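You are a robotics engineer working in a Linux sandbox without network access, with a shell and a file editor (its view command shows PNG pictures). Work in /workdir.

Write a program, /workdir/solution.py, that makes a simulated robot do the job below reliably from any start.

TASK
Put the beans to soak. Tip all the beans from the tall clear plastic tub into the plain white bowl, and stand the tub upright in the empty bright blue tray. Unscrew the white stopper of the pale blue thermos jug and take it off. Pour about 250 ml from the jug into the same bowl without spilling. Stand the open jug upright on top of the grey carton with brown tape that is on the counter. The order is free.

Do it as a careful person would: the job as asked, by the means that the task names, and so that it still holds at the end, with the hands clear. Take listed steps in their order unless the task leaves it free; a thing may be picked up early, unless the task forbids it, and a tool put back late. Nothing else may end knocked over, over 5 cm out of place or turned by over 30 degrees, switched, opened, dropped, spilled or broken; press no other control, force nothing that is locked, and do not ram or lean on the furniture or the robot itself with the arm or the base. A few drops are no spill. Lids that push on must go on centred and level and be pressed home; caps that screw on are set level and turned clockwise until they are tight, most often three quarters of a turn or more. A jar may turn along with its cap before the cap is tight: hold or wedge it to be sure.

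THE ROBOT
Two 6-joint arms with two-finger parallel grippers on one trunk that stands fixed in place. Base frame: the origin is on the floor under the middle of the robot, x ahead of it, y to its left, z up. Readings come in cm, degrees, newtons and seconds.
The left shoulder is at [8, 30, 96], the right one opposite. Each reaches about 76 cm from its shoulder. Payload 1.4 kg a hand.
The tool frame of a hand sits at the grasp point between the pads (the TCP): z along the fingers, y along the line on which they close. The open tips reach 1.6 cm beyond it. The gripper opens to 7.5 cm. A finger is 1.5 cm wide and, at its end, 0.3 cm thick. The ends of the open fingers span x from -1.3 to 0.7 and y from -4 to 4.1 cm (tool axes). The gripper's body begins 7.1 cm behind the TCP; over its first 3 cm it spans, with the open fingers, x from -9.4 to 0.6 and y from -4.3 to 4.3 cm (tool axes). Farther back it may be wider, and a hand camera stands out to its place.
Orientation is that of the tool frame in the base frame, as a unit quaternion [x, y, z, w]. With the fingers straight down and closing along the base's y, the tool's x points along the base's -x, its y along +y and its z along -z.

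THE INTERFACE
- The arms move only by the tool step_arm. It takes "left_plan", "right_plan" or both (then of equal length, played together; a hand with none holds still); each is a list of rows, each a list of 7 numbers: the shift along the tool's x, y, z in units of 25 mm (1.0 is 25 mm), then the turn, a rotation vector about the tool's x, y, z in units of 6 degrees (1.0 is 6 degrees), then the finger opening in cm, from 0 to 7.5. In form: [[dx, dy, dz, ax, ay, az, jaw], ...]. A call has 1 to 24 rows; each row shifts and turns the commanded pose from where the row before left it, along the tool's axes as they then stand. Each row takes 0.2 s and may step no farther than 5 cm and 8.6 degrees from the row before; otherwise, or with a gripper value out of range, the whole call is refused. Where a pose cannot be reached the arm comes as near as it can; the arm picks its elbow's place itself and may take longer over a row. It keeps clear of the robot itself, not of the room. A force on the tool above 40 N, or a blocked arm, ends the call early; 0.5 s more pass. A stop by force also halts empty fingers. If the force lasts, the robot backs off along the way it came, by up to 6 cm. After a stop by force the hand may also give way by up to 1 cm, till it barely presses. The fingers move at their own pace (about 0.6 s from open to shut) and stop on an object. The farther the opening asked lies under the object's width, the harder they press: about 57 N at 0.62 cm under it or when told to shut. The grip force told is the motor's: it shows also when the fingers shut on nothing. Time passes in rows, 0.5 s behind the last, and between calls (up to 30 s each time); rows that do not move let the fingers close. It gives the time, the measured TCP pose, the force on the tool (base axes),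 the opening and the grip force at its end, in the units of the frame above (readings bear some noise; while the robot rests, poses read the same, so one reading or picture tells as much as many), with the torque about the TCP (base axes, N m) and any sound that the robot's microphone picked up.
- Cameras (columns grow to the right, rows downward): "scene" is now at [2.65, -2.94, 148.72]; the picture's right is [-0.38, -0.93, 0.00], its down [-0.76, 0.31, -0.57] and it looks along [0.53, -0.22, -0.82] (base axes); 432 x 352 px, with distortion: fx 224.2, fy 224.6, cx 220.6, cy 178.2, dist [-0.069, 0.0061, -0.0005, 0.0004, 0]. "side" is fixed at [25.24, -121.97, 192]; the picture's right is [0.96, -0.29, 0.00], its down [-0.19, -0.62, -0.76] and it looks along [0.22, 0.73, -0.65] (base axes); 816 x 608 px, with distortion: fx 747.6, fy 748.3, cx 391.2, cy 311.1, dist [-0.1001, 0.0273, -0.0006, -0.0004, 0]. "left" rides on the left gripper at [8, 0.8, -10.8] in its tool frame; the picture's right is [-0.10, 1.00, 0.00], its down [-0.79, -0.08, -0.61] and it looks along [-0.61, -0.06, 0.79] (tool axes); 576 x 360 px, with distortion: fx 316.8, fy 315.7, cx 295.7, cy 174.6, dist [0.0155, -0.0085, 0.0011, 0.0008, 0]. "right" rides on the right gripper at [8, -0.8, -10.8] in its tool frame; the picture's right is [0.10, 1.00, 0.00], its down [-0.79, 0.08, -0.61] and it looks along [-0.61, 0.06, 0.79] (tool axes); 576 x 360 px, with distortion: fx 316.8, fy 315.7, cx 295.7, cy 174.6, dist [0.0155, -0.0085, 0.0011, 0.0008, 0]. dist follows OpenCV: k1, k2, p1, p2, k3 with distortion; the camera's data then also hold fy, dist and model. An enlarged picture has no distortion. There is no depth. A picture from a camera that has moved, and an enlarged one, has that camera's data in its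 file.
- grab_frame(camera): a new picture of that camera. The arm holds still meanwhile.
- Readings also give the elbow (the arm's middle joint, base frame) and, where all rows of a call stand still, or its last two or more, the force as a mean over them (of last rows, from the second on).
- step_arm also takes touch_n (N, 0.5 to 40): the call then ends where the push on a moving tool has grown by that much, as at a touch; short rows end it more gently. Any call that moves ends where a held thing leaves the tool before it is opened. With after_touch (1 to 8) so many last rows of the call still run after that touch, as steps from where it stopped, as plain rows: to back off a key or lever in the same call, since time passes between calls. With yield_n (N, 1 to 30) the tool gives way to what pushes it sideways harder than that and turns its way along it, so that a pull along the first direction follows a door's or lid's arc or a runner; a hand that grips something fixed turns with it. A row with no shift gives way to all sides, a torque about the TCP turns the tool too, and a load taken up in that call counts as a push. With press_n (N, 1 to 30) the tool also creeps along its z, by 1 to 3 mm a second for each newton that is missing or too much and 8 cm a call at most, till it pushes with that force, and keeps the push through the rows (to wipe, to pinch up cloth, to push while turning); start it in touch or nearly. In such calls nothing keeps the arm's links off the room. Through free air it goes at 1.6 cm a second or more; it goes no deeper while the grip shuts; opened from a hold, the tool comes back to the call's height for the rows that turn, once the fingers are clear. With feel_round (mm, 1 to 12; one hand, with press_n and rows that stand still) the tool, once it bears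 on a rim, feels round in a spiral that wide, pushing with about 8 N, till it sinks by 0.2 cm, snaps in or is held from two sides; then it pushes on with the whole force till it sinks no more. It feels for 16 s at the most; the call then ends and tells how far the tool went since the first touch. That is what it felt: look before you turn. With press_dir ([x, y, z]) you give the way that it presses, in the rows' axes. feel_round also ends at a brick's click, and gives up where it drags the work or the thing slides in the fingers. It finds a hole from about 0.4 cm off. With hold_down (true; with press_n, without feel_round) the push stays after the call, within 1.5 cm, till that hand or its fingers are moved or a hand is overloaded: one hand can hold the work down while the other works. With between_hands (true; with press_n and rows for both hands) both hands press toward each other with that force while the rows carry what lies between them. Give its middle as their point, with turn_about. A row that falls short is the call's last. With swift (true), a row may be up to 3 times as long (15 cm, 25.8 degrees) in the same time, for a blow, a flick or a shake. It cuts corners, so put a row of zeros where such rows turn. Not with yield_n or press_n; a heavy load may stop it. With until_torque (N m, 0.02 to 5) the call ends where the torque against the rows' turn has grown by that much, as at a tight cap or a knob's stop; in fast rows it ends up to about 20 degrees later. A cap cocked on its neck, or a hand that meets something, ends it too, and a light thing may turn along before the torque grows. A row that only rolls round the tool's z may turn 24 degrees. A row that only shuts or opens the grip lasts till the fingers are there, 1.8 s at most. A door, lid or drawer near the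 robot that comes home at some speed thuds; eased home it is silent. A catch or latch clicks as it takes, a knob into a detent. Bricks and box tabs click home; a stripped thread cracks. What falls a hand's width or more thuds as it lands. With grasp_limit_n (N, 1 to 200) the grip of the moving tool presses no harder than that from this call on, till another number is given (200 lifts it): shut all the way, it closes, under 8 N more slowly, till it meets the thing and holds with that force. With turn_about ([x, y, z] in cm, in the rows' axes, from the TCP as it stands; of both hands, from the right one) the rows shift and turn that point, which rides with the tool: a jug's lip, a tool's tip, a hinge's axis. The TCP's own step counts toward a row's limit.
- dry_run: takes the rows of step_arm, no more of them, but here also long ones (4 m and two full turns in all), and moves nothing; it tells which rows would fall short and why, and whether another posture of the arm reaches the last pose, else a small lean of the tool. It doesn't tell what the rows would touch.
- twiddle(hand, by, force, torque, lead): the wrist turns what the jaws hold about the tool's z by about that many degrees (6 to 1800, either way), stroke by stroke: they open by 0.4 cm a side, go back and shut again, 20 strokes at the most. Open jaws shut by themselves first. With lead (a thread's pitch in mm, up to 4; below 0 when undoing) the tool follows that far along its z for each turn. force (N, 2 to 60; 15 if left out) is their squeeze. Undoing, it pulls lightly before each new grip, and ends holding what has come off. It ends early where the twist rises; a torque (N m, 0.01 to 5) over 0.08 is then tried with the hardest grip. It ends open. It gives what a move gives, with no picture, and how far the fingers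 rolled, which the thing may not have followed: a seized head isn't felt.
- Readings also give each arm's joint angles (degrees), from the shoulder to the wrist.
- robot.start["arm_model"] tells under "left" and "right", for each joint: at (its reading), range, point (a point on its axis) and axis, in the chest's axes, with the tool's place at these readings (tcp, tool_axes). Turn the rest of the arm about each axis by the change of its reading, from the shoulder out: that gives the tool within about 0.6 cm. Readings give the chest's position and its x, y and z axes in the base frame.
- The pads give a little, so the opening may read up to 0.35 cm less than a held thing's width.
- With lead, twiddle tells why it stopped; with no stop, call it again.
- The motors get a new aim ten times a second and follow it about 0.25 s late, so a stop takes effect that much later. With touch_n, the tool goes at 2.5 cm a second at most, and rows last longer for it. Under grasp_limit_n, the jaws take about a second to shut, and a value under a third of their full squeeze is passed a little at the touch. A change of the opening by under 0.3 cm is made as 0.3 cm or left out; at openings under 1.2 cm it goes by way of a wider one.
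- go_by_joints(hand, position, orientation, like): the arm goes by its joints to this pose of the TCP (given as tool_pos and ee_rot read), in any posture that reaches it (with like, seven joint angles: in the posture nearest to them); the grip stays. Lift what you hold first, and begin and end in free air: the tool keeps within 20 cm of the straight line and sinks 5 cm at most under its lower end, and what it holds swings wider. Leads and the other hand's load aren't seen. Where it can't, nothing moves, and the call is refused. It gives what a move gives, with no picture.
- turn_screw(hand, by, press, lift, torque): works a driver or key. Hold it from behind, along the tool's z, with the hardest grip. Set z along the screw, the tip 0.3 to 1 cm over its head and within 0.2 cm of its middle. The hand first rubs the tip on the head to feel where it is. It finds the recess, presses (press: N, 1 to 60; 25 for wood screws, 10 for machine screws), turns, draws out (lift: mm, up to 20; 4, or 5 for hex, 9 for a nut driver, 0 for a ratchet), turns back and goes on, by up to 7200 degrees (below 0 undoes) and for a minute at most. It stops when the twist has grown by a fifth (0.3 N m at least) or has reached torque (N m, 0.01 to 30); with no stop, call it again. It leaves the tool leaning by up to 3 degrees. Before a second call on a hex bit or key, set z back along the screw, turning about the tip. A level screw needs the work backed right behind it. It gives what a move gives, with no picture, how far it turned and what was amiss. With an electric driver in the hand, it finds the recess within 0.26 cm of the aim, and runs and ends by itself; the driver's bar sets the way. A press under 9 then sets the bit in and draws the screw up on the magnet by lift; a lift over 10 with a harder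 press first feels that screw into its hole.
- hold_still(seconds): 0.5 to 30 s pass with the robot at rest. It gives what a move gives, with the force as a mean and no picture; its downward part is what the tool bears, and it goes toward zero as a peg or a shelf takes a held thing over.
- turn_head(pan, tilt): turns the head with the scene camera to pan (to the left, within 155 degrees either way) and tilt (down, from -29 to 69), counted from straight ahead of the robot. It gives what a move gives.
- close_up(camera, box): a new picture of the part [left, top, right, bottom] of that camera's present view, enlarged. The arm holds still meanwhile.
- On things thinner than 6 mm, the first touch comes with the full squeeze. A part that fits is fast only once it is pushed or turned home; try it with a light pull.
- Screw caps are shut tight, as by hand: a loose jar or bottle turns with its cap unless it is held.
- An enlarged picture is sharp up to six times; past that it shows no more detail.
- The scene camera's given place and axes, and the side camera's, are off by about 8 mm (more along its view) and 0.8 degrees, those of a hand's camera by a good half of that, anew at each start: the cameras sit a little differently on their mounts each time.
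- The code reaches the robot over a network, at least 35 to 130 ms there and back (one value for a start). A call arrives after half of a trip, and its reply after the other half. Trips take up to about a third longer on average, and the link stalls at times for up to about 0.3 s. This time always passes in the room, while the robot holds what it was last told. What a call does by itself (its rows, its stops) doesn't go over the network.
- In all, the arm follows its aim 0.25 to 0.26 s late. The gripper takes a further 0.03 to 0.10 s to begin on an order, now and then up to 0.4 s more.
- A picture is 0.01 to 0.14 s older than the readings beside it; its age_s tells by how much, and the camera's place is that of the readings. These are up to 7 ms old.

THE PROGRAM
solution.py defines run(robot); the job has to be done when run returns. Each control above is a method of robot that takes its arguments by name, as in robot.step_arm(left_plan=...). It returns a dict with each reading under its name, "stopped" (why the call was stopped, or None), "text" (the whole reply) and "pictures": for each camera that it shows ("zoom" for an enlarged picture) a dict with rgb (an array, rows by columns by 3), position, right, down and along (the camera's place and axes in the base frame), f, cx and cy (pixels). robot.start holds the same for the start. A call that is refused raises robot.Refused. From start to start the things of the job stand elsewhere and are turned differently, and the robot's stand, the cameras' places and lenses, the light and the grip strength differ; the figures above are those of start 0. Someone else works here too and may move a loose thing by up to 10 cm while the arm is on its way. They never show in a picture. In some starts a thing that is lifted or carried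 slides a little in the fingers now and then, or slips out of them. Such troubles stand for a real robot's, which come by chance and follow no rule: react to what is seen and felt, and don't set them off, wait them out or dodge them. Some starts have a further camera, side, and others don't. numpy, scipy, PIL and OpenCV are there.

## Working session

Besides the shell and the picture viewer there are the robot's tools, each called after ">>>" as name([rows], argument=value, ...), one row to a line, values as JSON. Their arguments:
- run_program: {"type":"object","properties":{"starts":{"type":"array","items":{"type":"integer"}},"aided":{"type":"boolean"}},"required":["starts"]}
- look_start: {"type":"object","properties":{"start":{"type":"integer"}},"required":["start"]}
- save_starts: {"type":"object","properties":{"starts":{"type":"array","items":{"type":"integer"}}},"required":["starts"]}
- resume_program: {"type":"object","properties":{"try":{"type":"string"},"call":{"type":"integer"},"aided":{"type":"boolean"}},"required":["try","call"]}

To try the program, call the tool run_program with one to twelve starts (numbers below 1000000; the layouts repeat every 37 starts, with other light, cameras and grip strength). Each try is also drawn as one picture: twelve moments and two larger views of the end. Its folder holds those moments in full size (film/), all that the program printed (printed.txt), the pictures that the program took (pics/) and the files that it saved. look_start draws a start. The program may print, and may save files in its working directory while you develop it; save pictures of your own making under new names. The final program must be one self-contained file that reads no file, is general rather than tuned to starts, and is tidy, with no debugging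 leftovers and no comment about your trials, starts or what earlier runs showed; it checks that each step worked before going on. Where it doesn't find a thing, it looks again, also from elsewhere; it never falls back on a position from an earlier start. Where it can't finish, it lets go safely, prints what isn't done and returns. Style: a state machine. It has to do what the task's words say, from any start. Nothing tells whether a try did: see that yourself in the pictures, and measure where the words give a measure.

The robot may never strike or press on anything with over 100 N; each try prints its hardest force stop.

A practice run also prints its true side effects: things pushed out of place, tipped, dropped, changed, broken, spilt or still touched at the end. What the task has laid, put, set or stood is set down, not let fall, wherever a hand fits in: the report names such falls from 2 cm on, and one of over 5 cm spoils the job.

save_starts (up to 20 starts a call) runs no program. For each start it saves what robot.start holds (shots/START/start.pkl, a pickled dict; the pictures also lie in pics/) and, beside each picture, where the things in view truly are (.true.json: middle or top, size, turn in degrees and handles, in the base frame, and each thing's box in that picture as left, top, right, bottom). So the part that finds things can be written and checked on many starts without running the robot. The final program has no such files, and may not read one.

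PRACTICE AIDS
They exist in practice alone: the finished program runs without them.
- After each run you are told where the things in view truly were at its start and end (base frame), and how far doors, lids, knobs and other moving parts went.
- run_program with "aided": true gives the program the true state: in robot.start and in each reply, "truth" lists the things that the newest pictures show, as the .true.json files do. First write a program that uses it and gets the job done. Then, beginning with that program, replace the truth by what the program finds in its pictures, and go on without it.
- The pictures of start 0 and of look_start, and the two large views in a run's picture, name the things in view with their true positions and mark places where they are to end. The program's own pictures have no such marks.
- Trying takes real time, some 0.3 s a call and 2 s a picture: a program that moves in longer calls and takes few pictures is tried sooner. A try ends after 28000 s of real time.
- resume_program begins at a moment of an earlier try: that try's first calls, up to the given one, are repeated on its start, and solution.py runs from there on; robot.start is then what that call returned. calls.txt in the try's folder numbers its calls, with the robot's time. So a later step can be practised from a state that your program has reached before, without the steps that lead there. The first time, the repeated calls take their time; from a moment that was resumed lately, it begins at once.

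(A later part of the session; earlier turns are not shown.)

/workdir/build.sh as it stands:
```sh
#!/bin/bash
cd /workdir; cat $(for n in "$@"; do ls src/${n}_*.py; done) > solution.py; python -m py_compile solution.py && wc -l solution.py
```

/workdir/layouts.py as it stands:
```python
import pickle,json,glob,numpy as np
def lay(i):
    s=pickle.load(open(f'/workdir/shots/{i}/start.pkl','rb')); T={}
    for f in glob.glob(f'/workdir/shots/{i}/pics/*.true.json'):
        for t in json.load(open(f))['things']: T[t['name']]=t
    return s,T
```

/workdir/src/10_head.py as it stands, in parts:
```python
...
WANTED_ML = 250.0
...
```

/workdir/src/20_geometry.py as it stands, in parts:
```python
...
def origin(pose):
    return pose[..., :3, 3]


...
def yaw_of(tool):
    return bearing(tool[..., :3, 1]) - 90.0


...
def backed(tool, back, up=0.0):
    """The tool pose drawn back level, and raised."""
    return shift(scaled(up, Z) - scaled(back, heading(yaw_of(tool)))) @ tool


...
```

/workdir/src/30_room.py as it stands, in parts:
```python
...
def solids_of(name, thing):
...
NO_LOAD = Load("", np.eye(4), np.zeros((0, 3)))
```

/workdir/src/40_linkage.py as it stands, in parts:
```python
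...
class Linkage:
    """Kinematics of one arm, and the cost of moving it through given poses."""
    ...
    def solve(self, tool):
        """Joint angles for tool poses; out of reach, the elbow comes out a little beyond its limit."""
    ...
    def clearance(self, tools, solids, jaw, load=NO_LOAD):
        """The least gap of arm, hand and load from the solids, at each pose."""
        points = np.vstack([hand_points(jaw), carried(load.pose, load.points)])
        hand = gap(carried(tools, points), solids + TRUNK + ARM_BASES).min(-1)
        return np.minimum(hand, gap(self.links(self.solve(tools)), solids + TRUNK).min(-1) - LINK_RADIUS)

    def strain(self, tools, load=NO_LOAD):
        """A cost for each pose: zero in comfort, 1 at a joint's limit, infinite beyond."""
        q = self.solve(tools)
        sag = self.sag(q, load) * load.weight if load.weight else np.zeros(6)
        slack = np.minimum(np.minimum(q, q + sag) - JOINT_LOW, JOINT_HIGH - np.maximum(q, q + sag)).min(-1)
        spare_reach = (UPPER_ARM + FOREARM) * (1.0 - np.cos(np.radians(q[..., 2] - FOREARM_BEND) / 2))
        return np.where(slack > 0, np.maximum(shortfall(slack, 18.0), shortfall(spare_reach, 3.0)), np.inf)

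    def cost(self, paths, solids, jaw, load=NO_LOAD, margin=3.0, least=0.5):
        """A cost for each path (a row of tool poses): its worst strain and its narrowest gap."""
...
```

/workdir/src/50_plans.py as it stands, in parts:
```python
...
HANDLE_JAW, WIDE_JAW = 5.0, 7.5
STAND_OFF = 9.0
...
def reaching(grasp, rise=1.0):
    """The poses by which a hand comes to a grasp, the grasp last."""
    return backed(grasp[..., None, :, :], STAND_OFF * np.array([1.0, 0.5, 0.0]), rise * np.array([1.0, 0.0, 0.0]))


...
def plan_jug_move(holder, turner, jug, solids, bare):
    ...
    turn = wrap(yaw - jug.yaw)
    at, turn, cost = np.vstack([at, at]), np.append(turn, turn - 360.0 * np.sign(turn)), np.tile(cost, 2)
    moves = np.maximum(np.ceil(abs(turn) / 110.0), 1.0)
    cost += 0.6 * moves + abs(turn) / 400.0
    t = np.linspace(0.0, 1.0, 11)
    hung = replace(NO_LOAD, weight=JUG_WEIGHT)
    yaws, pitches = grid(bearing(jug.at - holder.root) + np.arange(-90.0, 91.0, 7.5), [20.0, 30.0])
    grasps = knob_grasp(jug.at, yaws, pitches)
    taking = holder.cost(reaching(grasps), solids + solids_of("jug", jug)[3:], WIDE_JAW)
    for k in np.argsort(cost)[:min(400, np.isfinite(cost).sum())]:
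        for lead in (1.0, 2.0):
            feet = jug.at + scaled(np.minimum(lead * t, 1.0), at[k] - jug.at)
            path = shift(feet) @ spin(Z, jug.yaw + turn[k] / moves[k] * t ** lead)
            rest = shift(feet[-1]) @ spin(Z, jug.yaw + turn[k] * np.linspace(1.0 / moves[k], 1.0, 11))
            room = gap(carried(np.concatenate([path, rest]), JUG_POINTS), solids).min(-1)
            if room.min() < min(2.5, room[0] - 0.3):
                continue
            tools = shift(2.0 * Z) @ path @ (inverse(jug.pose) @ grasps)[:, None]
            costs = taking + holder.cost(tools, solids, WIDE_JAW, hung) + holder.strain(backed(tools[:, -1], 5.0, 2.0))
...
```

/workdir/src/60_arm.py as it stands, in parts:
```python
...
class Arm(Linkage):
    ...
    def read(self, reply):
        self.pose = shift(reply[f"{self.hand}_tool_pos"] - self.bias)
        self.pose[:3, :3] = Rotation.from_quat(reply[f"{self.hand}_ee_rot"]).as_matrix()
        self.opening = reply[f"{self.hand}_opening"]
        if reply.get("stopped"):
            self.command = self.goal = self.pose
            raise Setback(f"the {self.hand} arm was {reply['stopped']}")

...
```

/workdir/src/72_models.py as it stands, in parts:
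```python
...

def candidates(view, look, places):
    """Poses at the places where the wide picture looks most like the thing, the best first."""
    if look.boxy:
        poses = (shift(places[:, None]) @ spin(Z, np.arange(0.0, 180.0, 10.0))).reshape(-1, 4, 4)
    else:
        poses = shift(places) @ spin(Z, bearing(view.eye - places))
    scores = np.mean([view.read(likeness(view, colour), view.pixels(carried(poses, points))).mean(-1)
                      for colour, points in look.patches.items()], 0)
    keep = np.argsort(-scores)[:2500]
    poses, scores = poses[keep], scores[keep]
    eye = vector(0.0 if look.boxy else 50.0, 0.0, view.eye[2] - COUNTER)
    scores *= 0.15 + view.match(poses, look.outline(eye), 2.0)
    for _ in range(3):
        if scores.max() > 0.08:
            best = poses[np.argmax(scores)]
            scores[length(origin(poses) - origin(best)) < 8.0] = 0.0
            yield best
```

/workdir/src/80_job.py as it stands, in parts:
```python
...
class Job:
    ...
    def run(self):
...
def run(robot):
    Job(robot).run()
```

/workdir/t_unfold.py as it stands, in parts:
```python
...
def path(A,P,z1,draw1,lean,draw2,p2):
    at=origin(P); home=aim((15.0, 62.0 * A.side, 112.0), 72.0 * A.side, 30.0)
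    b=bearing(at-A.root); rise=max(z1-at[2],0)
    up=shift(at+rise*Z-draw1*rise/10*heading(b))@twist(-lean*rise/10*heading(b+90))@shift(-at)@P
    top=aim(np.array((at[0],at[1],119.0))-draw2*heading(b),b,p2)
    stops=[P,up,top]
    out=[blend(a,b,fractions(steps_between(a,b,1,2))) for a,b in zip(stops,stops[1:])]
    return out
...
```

```bash
cd /workdir && cat src/80_job.py
```

```text
# ---------------------------------------------------------------- the job

PLACES = vector(*grid(np.arange(COUNTER_EDGE + 2.0, 101.0, 1.5), np.arange(-90.0, 75.0, 1.5), [COUNTER]))
STEPS = {"stopper": "the stopper is not off the jug", "water": "the bowl does not hold the water",
         "jug": "the jug does not stand on the carton", "beans": "the beans are not all in the bowl",
         "tub": "the tub does not stand in the tray"}
MOST_SETBACKS = 7           # for each errand: the survey, the jug and the tub
THREAD_TURN = 400.0         # the stopper stays in its thread for at least this turn


class Job:
    """The state machine. Each state does one step, checks it, and returns the next state."""

    def __init__(self, robot):
        self.arms = Arm(robot, "left"), Arm(robot, "right")
        self.holder = self.turner = self.tipper = None
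        self.eyes = Eyes(robot)
        self.things = {}
        self.done = dict.fromkeys(STEPS, False)
        self.errand = "survey"
        self.setbacks, self.visits = Counter(), Counter()
        self.unscrewed = 0.0

    def run(self):
        state = self.unfold
        while state:
            self.visits[state.__name__] += 1
            try:
                state = state()
            except Setback as setback:
                print(f"{state.__name__}: {setback}")
                state = self.after_setback(state)
        for step, complaint in STEPS.items():
            if not self.done[step]:
                print("Not done:", complaint)

    def after_setback(self, state):
        """Try again with what is still in the hand; else let go and take a fresh look."""
        self.setbacks[self.errand] += 1
        if self.setbacks[self.errand] > MOST_SETBACKS + 2:
            return None
        carrying = any(arm.load.name and arm.gripping for arm in self.arms)
        repeatable = (self.stow_stopper, self.pour_water, self.place_jug, self.tip_beans, self.place_tub)
        if carrying and state in repeatable and self.setbacks[self.errand] < MOST_SETBACKS:
            return state
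        return self.let_go

    # ------------------------------------------------------------ keeping track of the things

    def look_of(self, name):
        return OPEN_JUG if name == "jug" and self.done["stopper"] else LOOKS[name]

    def solids(self, arm, *skip):
        """What the arm has to keep clear of: the things but those named, the clutter, and the other arm."""
        found = [s for name, thing in self.things.items() if name not in skip for s in solids_of(name, thing)]
        for other in self.arms:
            if other is not arm and not other.parked:
                found += other.as_solids(other.pose, other.opening)
        return found + self.eyes.clutter

    def round_about(self, name):
        at = self.things[name].at
        return at + vector(*grid(*[np.arange(-13.5, 13.6, 1.5)] * 2, [0.0]))

    def seek(self, name, places):
        pose = self.eyes.search(self.look_of(name), places)
        if pose is None:
            raise Setback(f"the {name} is not to be seen")
        return pose

    def locate(self, name):
        """Find a thing in plain view anew, round the place where it was."""
        pose = self.seek(name, self.round_about(name))
        self.things[name] = self.eyes.standing(self.look_of(name), pose, self.things[name].at[2])
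        return self.things[name]

    def refresh(self, name):
        """Look whether a thing, which may be partly hidden, has been moved, and note its new place."""
        look, old = self.look_of(name), self.things[name]
        staying = self.eyes.inspect(look, old.pose, (1.2, 1.2, 1.0, 2.0, 2.0, 3.0))[1]
        self.eyes.glance()
        pose, match = self.eyes.scan(look, self.round_about(name))
        if match < max(staying + 0.05, 0.75 * look.least_match):
            return False
        self.things[name] = self.eyes.standing(look, pose, old.at[2])
        return length(self.things[name].at - old.at) > 2.0

    def confirm(self, name):
        if self.refresh(name):
            raise Setback(f"the {name} has been moved")

    def watch(self, arm, turn):
        """Correct the arm by where the head camera sees the jug in it, and the grip by up to that turn."""
        for reach in (3.0, 6.0):
            seen, match = self.eyes.inspect(HELD_JUG, arm.held, (reach, reach, reach, turn, turn, turn / 2))
            if match > HELD_JUG.least_match:
                grip = origin(arm.pose)
                turned = shift(grip) @ twist(rotvec(seen @ inverse(arm.held))) @ shift(-grip) @ arm.held
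                arm.load.pose = inverse(arm.pose) @ turned
                arm.correct(placed(seen, HELD_JUG.middle) - placed(turned, HELD_JUG.middle))
                return

    def regauge(self, arm):
        """Note how the tub now sits in the fingers, as the hand's camera sees it."""
        arm.check_grip()
        seen = self.eyes.sight(arm, arm.held, 2.0)
        if seen is not None:
            arm.load.pose = inverse(arm.pose) @ seen

    # ------------------------------------------------------------ shared moves

    def steer(self, arm, reach):
        """Correct the arm by where its own camera sees the part that it reaches for."""
        pose, middle = self.things[arm.hold.thing].pose, arm.hold.middle
        seen = self.eyes.sight(arm, pose, reach)
        if seen is None:
            raise Setback(f"the {arm.hand} hand does not see the {arm.hold.thing}")
        arm.correct(placed(pose, middle) - placed(seen, middle))

    def close_in(self, arm, grasp, stops):
        """Bring the open hand to the grasp, steering at each stop (how far back next, and how far to search)."""
        for back, reach in stops:
            arm.settle(0.4, 2)
            self.steer(arm, reach)
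            arm.glide(backed(grasp, back), 1.2)
        for _ in range(2):
            arm.settle()
            self.steer(arm, 1.5)
            if length(origin(arm.pose) - origin(grasp)) < 0.5:
                return
            arm.hop(grasp)

    def reach_for(self, arm, hold, grasp):
        arm.jaw = hold.jaw
        arm.travel(backed(grasp, STAND_OFF, 1.5), self.solids(arm))
        self.confirm(hold.thing)
        arm.hold = hold
        self.close_in(arm, grasp, [(5.0, 4.0), (0.0, 2.0)])

    def pinch_knob(self, arm):
        """Shut the hand on the knob. A narrow grip has only its top, a wide one has the jug's neck."""
        arm.set_jaw(0.0)
        for _ in range(2):
            if 2 * KNOB_RADIUS - 0.25 < arm.opening < BY_KNOB.openings[1]:
                break
            rise = 0.7 if arm.opening > 2 * KNOB_RADIUS else -0.5
            arm.set_jaw(WIDE_JAW)
            arm.hop(shift(rise * Z) @ arm.goal)
            arm.settle(0.25)
            arm.set_jaw(0.0)
        arm.check_grip()
        arm.relax()

    def withdraw(self, arm):
        """Open the hand, note where its load is left, and go home."""
        if arm.load.name:
            at = origin(arm.held)
            on_carton = within(self.things["carton"], CARTON_SIZE, at)
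            floor = COUNTER + (CARTON_SIZE[2] if on_carton else 0.0)
            self.things[arm.load.name] = Thing(vector(at[0], at[1], floor), float(bearing(arm.held[:3, 0])))
            arm.load = NO_LOAD
        if arm.hold:
            arm.relax()
            arm.set_jaw(arm.hold.jaw)
            start, way_out, arm.hold = arm.goal, arm.hold.way_out, None
            arm.glide(backed(start, 2.5, way_out[1] / 6.0), 1.0)
            arm.glide(backed(start, *way_out), 1.0)
        if not arm.parked:
            arm.trim = np.zeros(6)
            arm.travel(arm.home, self.solids(arm))
            arm.correct(arm.bias)
            arm.hop(arm.home)

    # ------------------------------------------------------------ states: finding out what to do

    def unfold(self):
        for arm in self.arms:
            self.eyes.calibrate(arm)
            arm.unfold()
        return self.survey

    def survey(self):
        """Find all things, and choose the hand that reaches both the bowl and the carton with the jug."""
        poses = {name: self.seek(name, PLACES) for name in LOOKS}
        correction = self.eyes.level(origin(np.stack(list(poses.values()))))
        self.eyes.glance()
        self.things = {name: self.eyes.standing(LOOKS[name], correction @ pose) for name, pose in poses.items()}
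        self.eyes.chart(self.things)
        costs = []
        for arm in self.arms:
            load, solids = jug_load(np.eye(4), handle_grasp(arm, np.eye(4))), self.solids(arm, "jug")
            lighter = replace(load, weight=JUG_WEIGHT - WANTED_ML / 100.0)
            costs.append(pour_options(arm, load, self.things["bowl"], solids, self.eyes.wide.eye)[1].min()
                         + carton_options(arm, lighter, self.things["carton"], solids)[1].min())
        self.holder, self.turner = self.arms[::1 if costs[0] < costs[1] + 0.3 else -1]
        return self.choose

    def review(self):
        """With the hands clear, look how everything stands."""
        for name in ("bowl", "carton", "tray"):
            self.refresh(name)
        thing = self.locate(self.errand)
        if self.errand == "jug":
            self.done["stopper"] = self.eyes.is_open(thing)
            self.done["jug"] = thing.at[2] > COUNTER + 1.0 and within(self.things["carton"], CARTON_SIZE, thing.at, 3.0)
            self.refresh("tub")
        else:
            self.done["tub"] = within(self.things["tray"], TRAY_FLOOR, thing.at)
        return self.choose

    def choose(self):
        """The water goes first, as it is measured in the empty bowl."""
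        for errand, state in (("jug", self.turn_jug), ("tub", self.take_tub)):
            if not self.done[errand] and self.setbacks[errand] < MOST_SETBACKS and self.visits[state.__name__] < 12:
                self.errand = errand
                return state
        return None

    def let_go(self):
        """Put back what is still in the hands, and clear them away."""
        for arm in sorted(self.arms, key=lambda arm: arm is self.holder):
            if arm.load.name and arm.gripping:
                goal = arm.load.tool_at(arm.source)
                arm.travel(shift(2.5 * Z) @ goal, self.solids(arm, "jug"))
                arm.land(goal)
            self.withdraw(arm)
        if self.errand == "survey":
            return self.survey
        return self.review if self.setbacks[self.errand] <= MOST_SETBACKS else self.choose

    # ------------------------------------------------------------ states: the jug

    def turn_jug(self):
        """Carry the jug by its knob until one hand can take its handle and the other its stopper."""
        arm, jug, solids = self.holder, self.things["jug"], self.solids(self.holder, "jug")
        if self.done["stopper"] or hold_cost(arm, self.turner, jug.at[None], np.array([jug.yaw]), solids)[0] < 1.2:
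            return self.hold_jug
        grasp, path = plan_jug_move(arm, self.turner, jug, solids, self.eyes.bare)
        self.reach_for(arm, BY_KNOB, grasp)
        self.pinch_knob(arm)
        arm.lift(jug_load(jug.pose, arm.pose, 10.0), 2.5)
        arm.weigh()
        for pose in path[1:]:
            arm.check_grip()
            arm.glide(arm.load.tool_at(shift(2.5 * Z) @ pose), 3.0, 6.0)
            arm.source = pose
        arm.land(arm.load.tool_at(path[-1]))
        self.withdraw(arm)
        return self.review

    def hold_jug(self):
        arm = self.holder
        self.reach_for(arm, BY_HANDLE, handle_grasp(arm, self.things["jug"].pose))
        arm.set_jaw(0.0)
        arm.check_grip()
        arm.relax(3)
        return self.lift_jug if self.done["stopper"] else self.unscrew

    def unscrew(self):
        """Turn the stopper stroke by stroke, in the end with a pull, until it comes up."""
        arm, jug = self.turner, self.things["jug"]
        pitch, first, last = plan_strokes(arm, jug.at, self.solids(arm, "jug") + solids_of("jug", jug)[3:])
        start, drift = (first + last) / 2, np.zeros(3)
        self.reach_for(arm, BY_KNOB, knob_grasp(jug.at, start, pitch))
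        for _ in range(round(1100.0 / (last - first))):
            self.pinch_knob(arm)
            self.holder.feel()
            gripped, anchor = arm.pose, placed(inverse(self.holder.pose), origin(arm.pose))
            self.unscrewed += last - start
            pull = 2.5 if self.unscrewed > THREAD_TURN else 0.5
            t = fractions(math.ceil((last - start) / 6.0))
            turning = shift(jug.at + scaled(t, drift + pull * Z)) @ spin(Z, t * (last - start)) @ shift(-jug.at)
            arm.follow(turning @ gripped)
            if self.stopper_rise(anchor) > 1.3:
                arm.glide(shift(1.5 * Z) @ turning[-3] @ gripped, 0.5)
                if self.stopper_rise(anchor) > 2.4 and arm.gripping:
                    arm.source = shift(jug.at + (KNOB_TOP - STOPPER_HEIGHT) * Z)
                    arm.load = Load("stopper", inverse(gripped) @ arm.source, STOPPER_POINTS)
                    arm.glide(shift(2.5 * Z) @ arm.goal, 0.8)
                    return self.stow_stopper
            drift += (origin(arm.pose) - origin(arm.goal)) * (1.0, 1.0, 0.0)
            start = first
            arm.relax(2)
            arm.set_jaw(WIDE_JAW)
            arm.glide(backed(knob_grasp(jug.at, last, pitch), 3.0, 1.8))
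            arm.follow(backed(knob_grasp(jug.at, last + fractions(12) * (first - last), pitch), 3.0, 1.8))
            arm.glide(backed(knob_grasp(jug.at, first, pitch), 3.0, 0.5))
            self.close_in(arm, knob_grasp(jug.at, first, pitch), [(0.0, 2.0)])
        raise Setback("the stopper does not come loose")

    def stopper_rise(self, anchor):
        """How far the turning hand has risen over the anchor, a point that rides with the holding hand."""
        self.holder.feel()
        return origin(self.turner.pose)[2] - placed(self.holder.pose, anchor)[2]

    def stow_stopper(self):
        arm = self.turner
        arm.check_grip()
        goal = plan_stopper_place(arm, arm.load, self.solids(arm), self.eyes.bare)
        arm.travel(backed(goal, 0.0, 5.0), self.solids(arm))
        arm.check_grip()
        arm.land(goal)
        self.withdraw(arm)
        self.done["stopper"] = self.eyes.is_open(self.things["jug"])
        if not self.done["stopper"]:
            raise Setback("the stopper is still in the jug")
        return self.lift_jug

    def lift_jug(self):
        arm = self.holder
        for name in ("bowl", "carton"):
            self.refresh(name)
        arm.lift(jug_load(self.things.pop("jug").pose, arm.pose, 10.0), 3.0)
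        arm.weigh()
        arm.check_grip()
        self.watch(arm, 9.0)
        return self.place_jug if self.done["water"] else self.pour_water

    def pour_water(self):
        """Tilt the jug, ever more slowly, until the water in the bowl is enough."""
        arm = self.holder
        self.refresh("bowl")
        bowl = self.things["bowl"]
        paths, costs = pour_options(arm, arm.load, bowl, self.solids(arm), self.eyes.wide.eye)
        jugs = paths[cheapest(costs, "the jug does not reach the bowl")] @ arm.load.pose

        def tilted(deg):
            k = min(np.searchsorted(JUG_TILTS, deg, "right"), len(jugs) - 1)
            t = (deg - JUG_TILTS[k - 1]) / (JUG_TILTS[k] - JUG_TILTS[k - 1])
            return arm.load.tool_at(blend(jugs[k - 1], jugs[k], np.array([t]))[0])

        arm.travel(shift(2.0 * Z) @ tilted(JUG_TILTS[0]), self.solids(arm))
        arm.settle(0.5, 2)
        self.watch(arm, 4.0)
        self.confirm("bowl")
        tilt = JUG_TILTS[0]
        before = water = self.eyes.water_in(bowl)
        try:
            while water < WANTED_ML and tilt < JUG_TILTS[-1]:
                flowing = water > before + 20.0
                tilt += 0.4 if flowing and water > 0.45 * WANTED_ML else 1.0 if flowing else np.interp(tilt, (70.0, 86.0), (7.0, 1.3))
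                arm.hop(tilted(tilt))
                arm.check_grip()
                water = self.eyes.water_in(bowl)
        finally:
            for deg in np.linspace(tilt, JUG_TILTS[0], 6)[1:] if arm.gripping else ():
                arm.hop(tilted(deg))
        arm.robot.hold_still(seconds=3.0)
        water = self.eyes.water_in(bowl)
        arm.load.weight -= (water - before) / 100.0
        if water < WANTED_ML - 30.0:
            raise Setback(f"only {water:.0f} ml are in the bowl")
        print(f"The bowl holds {water:.0f} ml.")
        self.done["water"] = True
        return self.place_jug

    def place_jug(self):
        arm = self.holder
        tools, costs = carton_options(arm, arm.load, self.things["carton"], self.solids(arm))
        goal = tools[cheapest(costs, "the jug does not reach the carton")] @ arm.load.pose
        arm.travel(arm.load.tool_at(shift(6.0 * Z) @ goal), self.solids(arm))
        arm.check_grip()
        arm.weigh()
        self.confirm("carton")
        for _ in range(2):
            arm.settle(0.5, 2)
            self.watch(arm, 9.0)
            arm.glide(arm.load.tool_at(shift(3.5 * Z) @ goal), 3.0, 6.0)
        arm.check_grip()
        arm.land(arm.load.tool_at(goal))
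        self.withdraw(arm)
        return self.review

    # ------------------------------------------------------------ states: the tub

    def take_tub(self):
        tub, solids = self.locate("tub"), self.solids(None, "tub")
        uses = [lambda arm, load: tipping_options(arm, load, self.things["bowl"], solids),
                lambda arm, load: tray_options(arm, load, self.things["tray"], solids)]
        arm, grasp = plan_tub_grasp(self.arms, tub, uses, solids)
        self.tipper = arm
        self.reach_for(arm, BY_SIDES, grasp)
        arm.set_jaw(0.0)
        arm.check_grip()
        arm.relax()
        arm.lift(tub_load(shift(self.things.pop("tub").at) @ spin(Z, yaw_of(arm.pose)), arm.pose), 5.0)
        return self.place_tub if self.done["beans"] else self.tip_beans

    def tip_beans(self):
        arm = self.tipper
        self.regauge(arm)
        paths, costs = tipping_options(arm, arm.load, self.things["bowl"], self.solids(arm))
        path = paths[cheapest(costs, "the tub does not reach the bowl")] @ arm.load.pose
        arm.travel(arm.load.tool_at(shift(1.5 * Z) @ path[0]), self.solids(arm))
        self.regauge(arm)
        self.confirm("bowl")
        tools = arm.load.tool_at(path)
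        arm.glide(tools[0])
        arm.settle(0.4, 2)
        arm.follow(blend(tools[:-1], tools[1:], fractions(6)).reshape(-1, 4, 4))
        arm.follow(tools[[-2, -2, -1, -1, -1] * 3])
        arm.load.weight = 0.3
        arm.follow(blend(tools[:0:-1], tools[-2::-1], fractions(2)).reshape(-1, 4, 4))
        return self.check_beans

    def check_beans(self):
        """Show the inside of the tub to the head camera, and look for the heap in the bowl."""
        arm = self.tipper
        tools, costs = showing_options(arm, arm.load, self.eyes.wide.eye, self.solids(arm))
        arm.travel(tools[cheapest(costs, "the tub cannot be shown")], self.solids(arm))
        self.regauge(arm)
        self.done["beans"] = not self.eyes.beans_in_tub(arm.held)
        return self.place_tub if self.done["beans"] or self.visits["check_beans"] > 2 else self.tip_beans

    def place_tub(self):
        arm = self.tipper
        self.refresh("tray")
        paths, costs = tray_options(arm, arm.load, self.things["tray"], self.solids(arm))
        path = paths[cheapest(costs, "the tub does not reach the tray")] @ arm.load.pose
        arm.travel(arm.load.tool_at(path[0]), self.solids(arm))
        arm.settle(0.4, 2)
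        self.regauge(arm)
        self.confirm("tray")
        arm.glide(arm.load.tool_at(path[1]))
        arm.land(arm.load.tool_at(path[2]))
        self.withdraw(arm)
        self.done["beans"] &= self.eyes.beans_in_bowl(self.things["bowl"])
        return self.review


def run(robot):
    Job(robot).run()
```

```bash
cd /workdir && cat src/95_truth.py src/96_aided.py fake.py lg.py
```

```text
def things_from(T):
    out = {}
    foot = lambda t: np.array([*t.get('centre', t.get('top'))[:2], COUNTER])
    for name, key in (('bean tub', 'tub'), ('noodle bowl', 'bowl'), ('spare straw carton', 'carton'), ('blue tray', 'tray')):
        if name in T: out[key] = Thing(foot(T[name]), T[name].get('yaw', 0.0))
    if 'thermos jug' in T:
        j = T['thermos jug']; out['jug'] = Thing(foot(j) - 3.0 * heading(j['yaw']), wrap(j['yaw'] + 180.0))
        out['jug'].at[2] = j['centre'][2] - 12.1
    return out


import pickle, traceback, time, os, re
np.set_printoptions(precision=1, suppress=True, linewidth=220)
LOG = open('log.txt', 'w', buffering=1)
def say(*a): print(*a, file=LOG)
JOB = []; LAST = {'T': {}}; SEEN = {}; KINDS = set()
def tr(r): return {t['name']: t for t in r.get('truth') or []}
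TRUE = {'jug': 'thermos jug', 'tub': 'bean tub', 'bowl': 'noodle bowl', 'tray': 'blue tray', 'carton': 'spare straw carton'}
def brief(*names):
    return ' '.join(f"{n.split()[-1]} {t.get('centre', t.get('top'))} y{t.get('yaw', 0):.0f} t{t.get('tilt', 0)}" for n, t in LAST['T'].items() if n in names)
def keep(tag, **extra):
    keep.n = getattr(keep, 'n', 0) + 1
    os.makedirs('data', exist_ok=True)
    r = LAST['pic']; cam, pic = next(iter(r['pictures'].items())); pic = dict(pic); rgb = pic.pop('rgb')
    pic['png'] = cv2.imencode('.png', rgb)[1].tobytes()
    job = JOB[0]
    pickle.dump(dict(tag=tag, pic=pic, truth=r.get('truth'), mount=job.eyes.mounts[LAST['cam']], t=LAST.get('t'), clutter=job.eyes.clutter,
                     arms={a.hand: dict(pose=a.pose, bias=a.bias, opening=a.opening, load=a.load.pose, weight=a.load.weight) for a in job.arms},
                     things={n: (t.at, t.yaw) for n, t in job.things.items()}, **extra), open(f'data/{keep.n:03d}_{tag}.pkl', 'wb'))
    return keep.n
class Spy:
    def __init__(self, robot): self.robot = robot; self.start = robot.start; self.Refused = robot.Refused; self.n = 0
    def __getattr__(self, name):
        f = getattr(self.robot, name)
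        def call(**kw):
            r = f(**kw); self.n += 1; LAST['n'] = self.n
            if 't' in r: LAST['t'] = r['t']
            if name in ('grab_frame', 'close_up'): LAST.update(pic=r, cam=kw['camera'])
            if r.get('truth'): LAST['T'] = tr(r)
            busy = {a.load.name for a in JOB[0].arms} | {a.hold.thing for a in JOB[0].arms if a.hold and a.jaw == 0}
            for n, t in tr(r).items():
                at = np.array(t.get('centre', t.get('top')), float); key = {v: k for k, v in TRUE.items()}.get(n, n)
                if key in busy or 'stopper' in n: SEEN.pop(n, None); continue
                if n in SEEN and length(SEEN[n] - at) > 0.5 and 'centre' in t and 'size' in t: say('     MOVED', self.n, n, SEEN[n], '->', at, 't', t.get('tilt')); SEEN[n] = at
                SEEN.setdefault(n, at)
            if name in ('step_arm', 'go_by_joints', 'hold_still'):
                for l in r.get('text', '').split('\n'):
                    if l.strip() and not re.match(r'(t|left_|right_|chest|head pan|truth|camera|picture|scene|side|left|right)\S*( \S+){0,2}:', l):
                        k = re.sub(r'[-\d.]+', '', l)[:40]
                        if k not in KINDS or re.search('short|clear|sound|thud|stop|left the|slip|slid', l): say('     NOTE', self.n, name, l[:260])
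                        KINDS.add(k)
                notes = [(k, r[k]) for k in r if 'reach' in k or 'sound' in k or 'heard' in k or 'clear' in k or 'micro' in k]
                if notes: say('     NOTE', self.n, name, notes)
            return r
        return call
DEPTH = [0]
def logged(name):
    f = getattr(Arm, name)
    def g(self, *a, **k):
        DEPTH[0] += 1
        try: return f(self, *a, **k)
        finally:
            DEPTH[0] -= 1
            if not DEPTH[0]:
                say(f" [{LAST.get('n')} {LAST.get('t', 0):.0f}] {self.hand[0]} {name} at {origin(self.pose)} err {origin(self.pose) - origin(self.goal)} {np.round(rotvec(self.pose @ inverse(self.goal)))} W {self.load.weight:.1f} op {self.opening}")
    setattr(Arm, name, g)
for _n in ('hop', 'follow', 'glide', 'travel', 'settle', 'relax', 'set_jaw', 'lift', 'weigh', 'land', 'unfold'): logged(_n)
_fit = View.fit
def fit(self, model, pose, *a, **k):
    out = _fit(self, model, pose, *a, **k); LAST['fit'] = out; p, m = out
    name = {jug_outline: 'jug', open_jug_outline: 'jug', held_jug_outline: 'jug', tub_outline: 'tub', bowl_outline: 'bowl', tray_outline: 'tray', carton_outline: 'carton'}.get(model)
    if name and LAST.get('cam') == 'scene' and not LAST.get('quiet'):
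        th = things_from(LAST['T']).get(name); n = keep('zoom_' + name, guess=pose, seen=p, match=m, model=model.__name__)
        say(f'   #{n} inspect {name} m{m:.2f} {origin(p)} y{bearing(p[:3, 0]):.0f} t{tilt_of(p):.1f} guess {origin(p) - origin(pose)} t{tilt_of(pose):.1f} true', f'{th.at} y{th.yaw:.0f} t{LAST["T"][TRUE[name]].get("tilt")}' if th else '')
    return out
View.fit = fit
_standing = Eyes.standing
def standing(self, look, pose, floor=COUNTER):
    out = _standing(self, look, pose, floor); say('   standing', look.outline.__name__[:-8], out.at, round(out.yaw)); return out
Eyes.standing = standing
_sight = Eyes.sight
def sight(self, arm, pose, reach):
    part = arm.hold; name = {top_outline: 'knob', handle_outline: 'handle', tub_outline: 'tub'}[part.outline]
    out = _sight(self, arm, pose, reach)
    p, m = LAST['fit']; n = keep(f'{arm.hand}_{name}', guess=pose, seen=p, match=m)
    R = spin(Z, -yaw_of(arm.pose))[:3, :3]
    say(f'   #{n} sight {name} m{m:.2f} off {R @ (placed(p, part.middle) - placed(pose, part.middle))} rot {np.round(R @ rotvec(p @ inverse(pose)))} bias {arm.bias}', brief(TRUE[part.thing], 'thermos stopper'))
    return out
Eyes.sight = sight
_glance = Eyes.glance
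def glance(self):
    _glance(self); keep('wide')
Eyes.glance = glance
def told(name):
    f = getattr(Eyes, name)
    def g(self, x):
        LAST['quiet'] = True; out = None
        try:
            out = f(self, x); return out
        finally:
            LAST['quiet'] = False; h = JOB[0].holder
            say(f'   #{keep(name, seen=LAST["fit"][0])} {name} {out if not isinstance(out, float) else round(out)} m{LAST["fit"][1]:.2f} tilt {tilt_of(h.goal @ h.load.pose):.1f}/{tilt_of(h.held):.1f}', brief('thermos jug') if name == 'water_in' else '')
    setattr(Eyes, name, g)
for _n in ('is_open', 'water_in', 'beans_in_bowl', 'beans_in_tub'): told(_n)
_rise = Job.stopper_rise
def stopper_rise(self, anchor):
    out = _rise(self, anchor); say(f'   rise {out:.1f} holder {origin(self.holder.pose)} q {np.round(self.turner.solve(self.turner.pose))}', brief('thermos jug', 'thermos stopper')); return out
Job.stopper_rise = stopper_rise
_after = Job.after_setback
def after_setback(self, state):
    say('!! SETBACK', state.__name__, traceback.format_exc().strip().split('\n')[-1].split('Setback:')[-1]); return _after(self, state)
Job.after_setback = after_setback
def state_logged(name):
    f = getattr(Job, name)
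    def g(self):
        say('==', name, LAST.get('n'), 't%.0f' % LAST.get('t', 0), 'real %.0f' % (time.time() - T0)); return f(self)
    g.__name__ = name; setattr(Job, name, g)
for _n in 'unfold survey review let_go turn_jug hold_jug unscrew stow_stopper lift_jug pour_water place_jug take_tub tip_beans check_beans place_tub'.split(): state_logged(_n)
T0 = time.time()
def run(robot):
    job = Job(Spy(robot)); JOB.append(job)
    try: job.run(); say('== end', LAST.get('n'), 't%.0f' % LAST.get('t', 0), job.done)
    except Exception:
        say(traceback.format_exc()); print(traceback.format_exc()[-300:])
"""kinematic stand-in robot for catching plain bugs"""
import sys,os,numpy as np,pickle
from layouts import lay
os.makedirs('/tmp/fk/'+sys.argv[1],exist_ok=True); os.chdir('/tmp/fk/'+sys.argv[1])
exec(open('/workdir/solution.py').read())
class Robot:
    class Refused(Exception): pass
    def __init__(s,i):
        s.start,s.T=lay(i); s.t=0; s.p={}
        for h in('left','right'):
            T=shift(s.start[h+'_tool_pos']); T[:3,:3]=Rotation.from_quat(s.start[h+'_ee_rot']).as_matrix(); s.p[h]=T
        s.j={'left':7.5,'right':7.5}
    def rep(s):
        r=dict(t=s.t,stopped=None,truth=list(s.T.values()))
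        for h,T in s.p.items():
            a=JOB[0].arms[h=='right']; T=a.goal
            r.update({h+'_tool_pos':(origin(T)+a.bias).tolist(),h+'_ee_rot':Rotation.from_matrix(T[:3,:3]).as_quat().tolist(),h+'_opening':s.j[h],h+'_wrist_force':[0,0,0]})
        return r
    def step_arm(s,left_plan=None,right_plan=None,**k):
        h='left' if left_plan else 'right'; rows=left_plan or right_plan; assert len(rows)<=24
        for r in rows:
            assert np.linalg.norm(r[:3])<=2 and np.linalg.norm(r[3:6])<=8.6/6; s.t+=.2; s.j[h]=r[6]
        s.t+=.6; return s.rep()
    def go_by_joints(s,hand,position,orientation,like):
        s.t+=.9; s.pend=hand; r=s.rep(); f=sys._getframe(2); T=f.f_locals['goal']; a=f.f_locals['self']
        r.update({hand+'_tool_pos':(origin(T)+a.bias).tolist(),hand+'_ee_rot':Rotation.from_matrix(T[:3,:3]).as_quat().tolist()}); return r
    def turn_head(s,pan,tilt): return s.rep()
    def hold_still(s,seconds): s.t+=seconds; return s.rep()
    def grab_frame(s,camera): return dict(pictures={camera:s.start['pictures'][camera]},truth=list(s.T.values()))
    def close_up(s,camera,box): return dict(pictures={'zoom':s.start['pictures'][camera]},truth=list(s.T.values()))
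r=Robot(int(sys.argv[1])); TH=things_from(r.T)
def ffit(self,model,pose,*a,**k):
    LAST['fit']=(pose,.9); return pose,.9
View.fit=ffit
NAME=lambda look:look.outline.__name__[:-8].split('_')[-1]
Eyes.search=lambda self,look,places:(JOB[0].things.get(NAME(look)) or TH[NAME(look)]).pose
Eyes.scan=lambda self,look,places:(None,0.)
Arm.gripping=property(lambda s:s.hold is not None)
def face(self,p): self.glance()
_chart=Eyes.chart
def chart(self,things):
    _chart(self,things); k=r.T.get('kettle switch'); k=np.array(k.get('centre',k.get('top'))) if k else np.array([61.6,-60,0])
    self.clutter=[solid((k[0]+11,k[1]+1.9),85,107,10.), solid((60,k[1]-35),85,107,1.,(30,5))]
Eyes.chart=chart; Eyes.bare=lambda self,at,r:np.ones(len(at),bool)
Eyes.is_open=lambda self,j:'stopper' in JOB[0].things
W=[0]
def wi(self,b): W[0]=max(W[0],(tilt_of(JOB[0].holder.held)-89)*30); return W[0]
Eyes.water_in=wi; Eyes.beans_in_tub=lambda s,t:False; Eyes.beans_in_bowl=lambda s,t:True
Job.stopper_rise=lambda s,a:3. if s.unscrewed>560 else 0.
Job.pinch_knob=lambda s,a:a.set_jaw(0.)
keep=lambda *a,**k:0
t0=time.time(); run(r); print(sys.argv[1],JOB[0].holder.hand,'sim %.0f calls %d cpu %.0f'%(r.t,LAST['n'],time.time()-t0),dict(JOB[0].visits)['turn_jug'])
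import sys,re,glob
# lg.py run [state..] [-g pattern] : compact log of these states
a=sys.argv[1:]; pat=None
if '-g' in a: k=a.index('-g'); pat=a[k+1]; a=a[:k]+a[k+2:]
for run in sorted(glob.glob(f'/workdir/runs/{a[0]}')):
  want=a[1:]; on=not want; print('#####',run[14:])
  for l in open(f'{run}/log.txt'):
    if l.startswith('=='): on=(not want) or l.split()[1] in want
    if on and (not l.startswith('  File') and not l.startswith('    ') and not l.startswith('Traceback') or 'NOTE' in l) and (not pat or re.search(pat,l)):
        l=re.sub(r'(?<!m)(?<![\d])(\d+\.\d)\d+',r'\1',l); l=re.sub(r'\s+',' ',l).replace('[ ','[').replace(' ]',']'); l=re.sub(r'(\d)\.(?=[ \]])',r'\1',l); l=re.sub(r'-0(?=[ \]])','0',l)
        if l.strip(): print(l.strip()[:220])
```

```bash
cd /workdir && python - <<'E'
s=open('src/72_models.py').read()
k=s.index('def candidates(')
open('src/72_models.py','w').write(s[:k])
E
tail -12 src/72_models.py; head -3 src/74_eyes.py; ./build.sh 10 20 30 40 50 60 70 72 74 80 95 96 && (seq 0 36 | timeout 560 xargs -P 2 -I{} sh -c 'OMP_NUM_THREADS=1 python fake.py {} 2>&1 | cut -c1-110 | sort | uniq -c | tr "\n" "|"; echo')
```

```text
    "counter": ((-0.43, -0.41, 4.5), (0.2, 0.18, 0.7)),
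}


def likeness(view, colour):
    """How much each pixel is like the colour, from 0 to 1."""
    red, green, blue = np.moveaxis(np.log(cv2.GaussianBlur(view.rgb, (0, 0), 0.8) + 5.0), -1, 0)
    tones = np.dstack([blue - red, green - red, (red + green + blue) / 3.0])
    middle, spread = COLOURS[colour]
    return np.exp(-0.5 * length((tones - middle) / spread) ** 2).astype(np.float32)


def candidates(view, look, places):
    """Poses at the places where the wide picture looks most like the thing, the best first."""
    if look.boxy:
1810 solution.py
      1 1 left sim 320 calls 287 cpu 2 1|      1 The bowl holds 260 ml.|
      1 0 right sim 434 calls 415 cpu 2 3|      1 The bowl holds 260 ml.|
      1 2 left sim 309 calls 280 cpu 2 1|      1 The bowl holds 260 ml.|
      1 3 left sim 367 calls 344 cpu 2 2|      1 The bowl holds 260 ml.|
      1 4 left sim 314 calls 281 cpu 2 1|      1 The bowl holds 260 ml.|
      1 5 left sim 329 calls 298 cpu 2 1|      1 The bowl holds 260 ml.|
      1 7 left sim 96 calls 122 cpu 1 7|      1 Not done: the bowl does not hold the water|      1 Not done: the jug does not stand on the carton|      1 Not done: the stopper is not off the jug|      7 turn_jug: no clear way for the left arm|
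      1 6 left sim 374 calls 355 cpu 2 2|      1 The bowl holds 260 ml.|
      1 8 right sim 366 calls 342 cpu 2 2|      1 The bowl holds 260 ml.|
      1 9 left sim 377 calls 354 cpu 2 2|      1 The bowl holds 260 ml.|
      1 11 left sim 322 calls 291 cpu 2 1|      1 The bowl holds 260 ml.|
      1 10 left sim 381 calls 360 cpu 2 2|      1 The bowl holds 260 ml.|
      1 12 left sim 370 calls 345 cpu 2 2|      1 The bowl holds 260 ml.|
      1 13 left sim 380 calls 357 cpu 2 2|      1 The bowl holds 260 ml.|
      1 15 left sim 429 calls 417 cpu 2 3|      1 The bowl holds 260 ml.|
      1 14 left sim 426 calls 414 cpu 3 3|      1 The bowl holds 260 ml.|
      1 16 left sim 372 calls 345 cpu 2 2|      1 The bowl holds 260 ml.|
      1 17 left sim 419 calls 404 cpu 2 3|      1 The bowl holds 260 ml.|
      1 19 left sim 353 calls 330 cpu 2 2|      1 The bowl holds 260 ml.|
      1 18 left sim 380 calls 358 cpu 2 2|      1 The bowl holds 260 ml.|
      1 20 left sim 368 calls 345 cpu 2 2|      1 The bowl holds 260 ml.|
      1 21 left sim 446 calls 435 cpu 2 3|      1 The bowl holds 260 ml.|
      1 22 left sim 358 calls 339 cpu 2 2|      1 The bowl holds 260 ml.|
      1 23 left sim 375 calls 350 cpu 2 2|      1 The bowl holds 260 ml.|
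      1 24 left sim 409 calls 395 cpu 2 3|      1 The bowl holds 260 ml.|
      1 25 left sim 416 calls 403 cpu 2 3|      1 The bowl holds 260 ml.|
      1 26 left sim 373 calls 351 cpu 2 2|      1 The bowl holds 260 ml.|
      1 27 left sim 430 calls 421 cpu 2 3|      1 The bowl holds 260 ml.|
      1 28 left sim 371 calls 346 cpu 2 2|      1 The bowl holds 260 ml.|
      1 29 left sim 314 calls 284 cpu 2 1|      1 The bowl holds 260 ml.|
      1 30 left sim 423 calls 412 cpu 2 3|      1 The bowl holds 260 ml.|
      1 31 left sim 368 calls 346 cpu 2 2|      1 The bowl holds 260 ml.|
      1 32 right sim 412 calls 393 cpu 2 3|      1 The bowl holds 260 ml.|
      1 33 left sim 423 calls 413 cpu 2 3|      1 The bowl holds 260 ml.|
      1 34 right sim 385 calls 360 cpu 2 2|      1 The bowl holds 260 ml.|
      1 35 left sim 410 calls 397 cpu 3 3|      1 The bowl holds 260 ml.|
      1 36 right sim 378 calls 355 cpu 2 2|      1 The bowl holds 260 ml.|
```

```bash
cd /workdir && head -40 /tmp/fk/7/log.txt | cut -c1-200; cat > /tmp/t7.py <<'E'
import sys; sys.argv=['x','7']; sys.path.insert(0,'/workdir')
src=open('/workdir/fake.py').read().split('t0=time.time()')[0]
exec(src)
_route=Linkage.route
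def route(self,a,b,solids,jaw,load=NO_LOAD):
    try: return _route(self,a,b,solids,jaw,load)
    except Setback:
        print(origin(a),origin(b),yaw_of(b),self.solve(b),self.clearance(np.stack([a,b]),solids,jaw,load),self.strain(np.stack([a,b])))
        for s in solids: print(np.round(s,1), self.clearance(np.stack([b]),[s],jaw,load))
        raise SystemExit
Linkage.route=route
run(r)
E
python /tmp/t7.py
```

```text
== unfold None t0 real 0
 [2 7] l unfold at [ 15.  62. 112.] err [0. 0. 0.] [-0. -0.  0.] W 0.0 op 7.5
 [4 15] r unfold at [ 15. -62. 112.] err [0. 0. 0.] [ 0. -0. -0.] W 0.0 op 7.5
== survey 4 t15 real 0
   standing jug [40.3  9.6 85. ] -11
   standing bowl [ 49.5 -20.1  85. ] 57
   standing tray [ 87.2 -15.1  85. ] 80
   standing carton [79.5 11.7 85. ] -2
   standing tub [ 44.5 -52.6  85. ] -109
== turn_jug 7 t15 real 0
 [7 15] l travel at [ 15.  62. 112.] err [0. 0. 0.] [-0. -0.  0.] W 0.0 op 7.5
!! SETBACK turn_jug  no clear way for the left arm
== let_go 7 t15 real 0
== review 7 t15 real 0
   standing jug [40.3  9.6 85. ] -11
== turn_jug 15 t15 real 0
 [15 15] l travel at [ 15.  62. 112.] err [0. 0. 0.] [-0. -0.  0.] W 0.0 op 7.5
!! SETBACK turn_jug  no clear way for the left arm
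== let_go 15 t15 real 0
== review 15 t15 real 0
   standing jug [40.3  9.6 85. ] -11
== turn_jug 23 t15 real 0
 [23 15] l travel at [ 15.  62. 112.] err [0. 0. 0.] [-0. -0.  0.] W 0.0 op 7.5
!! SETBACK turn_jug  no clear way for the left arm
== let_go 23 t15 real 0
== review 23 t15 real 0
   standing jug [40.3  9.6 85. ] -11
== turn_jug 31 t15 real 0
 [31 15] l travel at [ 15.  62. 112.] err [0. 0. 0.] [-0. -0.  0.] W 0.0 op 7.5
!! SETBACK turn_jug  no clear way for the left arm
== let_go 31 t15 real 0
== review 31 t15 real 0
   standing jug [40.3  9.6 85. ] -11
== turn_jug 39 t15 real 0
 [39 15] l travel at [ 15.  62. 112.] err [0. 0. 0.] [-0. -0.  0.] W 0.0 op 7.5
!! SETBACK turn_jug  no clear way for the left arm
== let_go 39 t15 real 0
== review 39 t15 real 0
   standing jug [40.3  9.6 85. ] -11
== turn_jug 47 t15 real 0
[ 15.  62. 112.] [ 32.3   6.4 112.2] 21.82476263711996 [ 65.4  10.1  76.5  85.9 159.8  82. ] [14.4  4.4] [0.  0.8]
[ 40.3   9.6  85.  104.    6.5   0.    0.    0. ] [7.3]
[ 40.3   9.6  85.  109.2   4.5   0.    0.    0. ] [4.4]
[ 40.3   9.6  85.  111.6   2.4   0.    0.    0. ] [5.7]
[ 31.5  11.3  90.6 102.1   0.8   2.6   0.   -0.2] [8.9]
[ 49.5 -20.1  85.   93.5   9.5   0.    0.    0. ] [16.1]
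[89.2 -3.9 85.  92.5  0.   0.8 15.7  1.4] [16.1]
[ 72.5 -12.5  85.   92.5   0.    0.8  12.2   3. ] [16.1]
[ 85.2 -26.3  85.   92.5   0.    0.8  15.7   4.5] [16.1]
[101.9 -17.7  85.   92.5   0.    0.8  12.2   6.1] [16.1]
[79.5 11.7 85.  94.   0.  13.   8.  -0. ] [16.1]
[ 44.5 -52.6  85.   96.    3.8   0.    0.    0. ] [16.1]
[ 72.6 -48.3  85.  107.   10.    0.    0.    0. ] [16.1]
[ 60.  -85.2  85.  107.    1.   30.    5.    0. ] [16.1]
[ 70.   0.   0.  85.   0.  45. 150.   0.] [16.1]
```

```bash
cd /workdir && python - <<'E'
p='src/50_plans.py'; s=open(p).read()
s=s.replace("""    taking = holder.cost(reaching(grasps), solids + solids_of("jug", jug)[3:], WIDE_JAW)
""","""    taking = holder.cost(reaching(grasps), solids + solids_of("jug", jug)[3:], WIDE_JAW)
    taking += 0.3 * holder.strain(backed(grasps, STAND_OFF, 6.0))
""")
open(p,'w').write(s)
p='src/80_job.py'; s=open(p).read()
s=s.replace("""                flowing = water > before + 20.0
                tilt += 0.4 if flowing and water > 0.45 * WANTED_ML else 1.0 if flowing else np.interp(tilt, (70.0, 86.0), (7.0, 1.3))
""","""                if water < before + 20.0:
                    tilt += np.interp(tilt, (70.0, 86.0), (7.0, 1.3))
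                else:
                    tilt += 1.0 if water < 0.45 * WANTED_ML else 0.4
""")
open(p,'w').write(s)
E
./build.sh 10 20 30 40 50 60 70 72 74 80 95 96 && (seq 0 36 | timeout 560 xargs -P 2 -I{} sh -c 'OMP_NUM_THREADS=1 python fake.py {} 2>&1 | grep -v holds | cut -c1-110 | sort | uniq -c | tr "\n" "|"; echo') | sed 's/ \+/ /g; s/sim.*cpu . //' | tr '\n' ' '
```

```text
1813 solution.py
 1 1 left 1|  1 0 right 3|  1 2 left 1|  1 3 left 3|  1 4 left 1|  1 5 left 1|  1 6 left 2|  1 7 left 2|  1 8 right 2|  1 9 left 3|  1 10 left 2|  1 11 left 1|  1 12 left 2|  1 13 left 2|  1 14 left 3|  1 15 left 3|  1 16 left 2|  1 17 left 3|  1 18 left 2|  1 19 left 2|  1 20 left 2|  1 21 left 4|  1 22 left 2|  1 23 left 2|  1 24 left 3|  1 25 left 3|  1 26 left 2|  1 27 left 3|  1 28 left 2|  1 29 left 1|  1 30 left 3|  1 31 left 2|  1 32 right 3|  1 33 left 3|  1 34 right 2|  1 35 left 3|  1 36 right 2| 
```

```bash
cd /workdir && sed -i 's/taking += 0.3 \* holder.strain(backed(grasps, STAND_OFF, 6.0))/taking += 0.1 * holder.strain(backed(grasps, STAND_OFF, 4.0))/' src/50_plans.py && ./build.sh 10 20 30 40 50 60 70 72 74 80 95 96 && (seq 0 36 | timeout 560 xargs -P 2 -I{} sh -c 'OMP_NUM_THREADS=1 python fake.py {} 2>&1 | grep -v holds | cut -c1-110 | sort | uniq -c | tr "\n" "|"; echo') | sed 's/ \+/ /g; s/sim.*cpu . //' | tr '\n' ' '
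```

```text
1813 solution.py
 1 1 left 1|  1 0 right 3|  1 2 left 1|  1 3 left 3|  1 4 left 1|  1 5 left 1|  1 6 left 2|  1 7 left 2|  1 8 right 2|  1 9 left 2|  1 10 left 2|  1 11 left 1|  1 12 left 2|  1 13 left 2|  1 15 left 3|  1 14 left 3|  1 16 left 2|  1 17 left 3|  1 18 left 2|  1 19 left 2|  1 20 left 2|  1 21 left 3|  1 22 left 2|  1 23 left 2|  1 24 left 3|  1 25 left 3|  1 26 left 2|  1 27 left 3|  1 29 left 1|  1 28 left 2|  1 31 left 2|  1 30 left 3|  1 33 left 3|  1 32 right 3|  1 34 right 2|  1 35 left 3|  1 36 right 2| 
```

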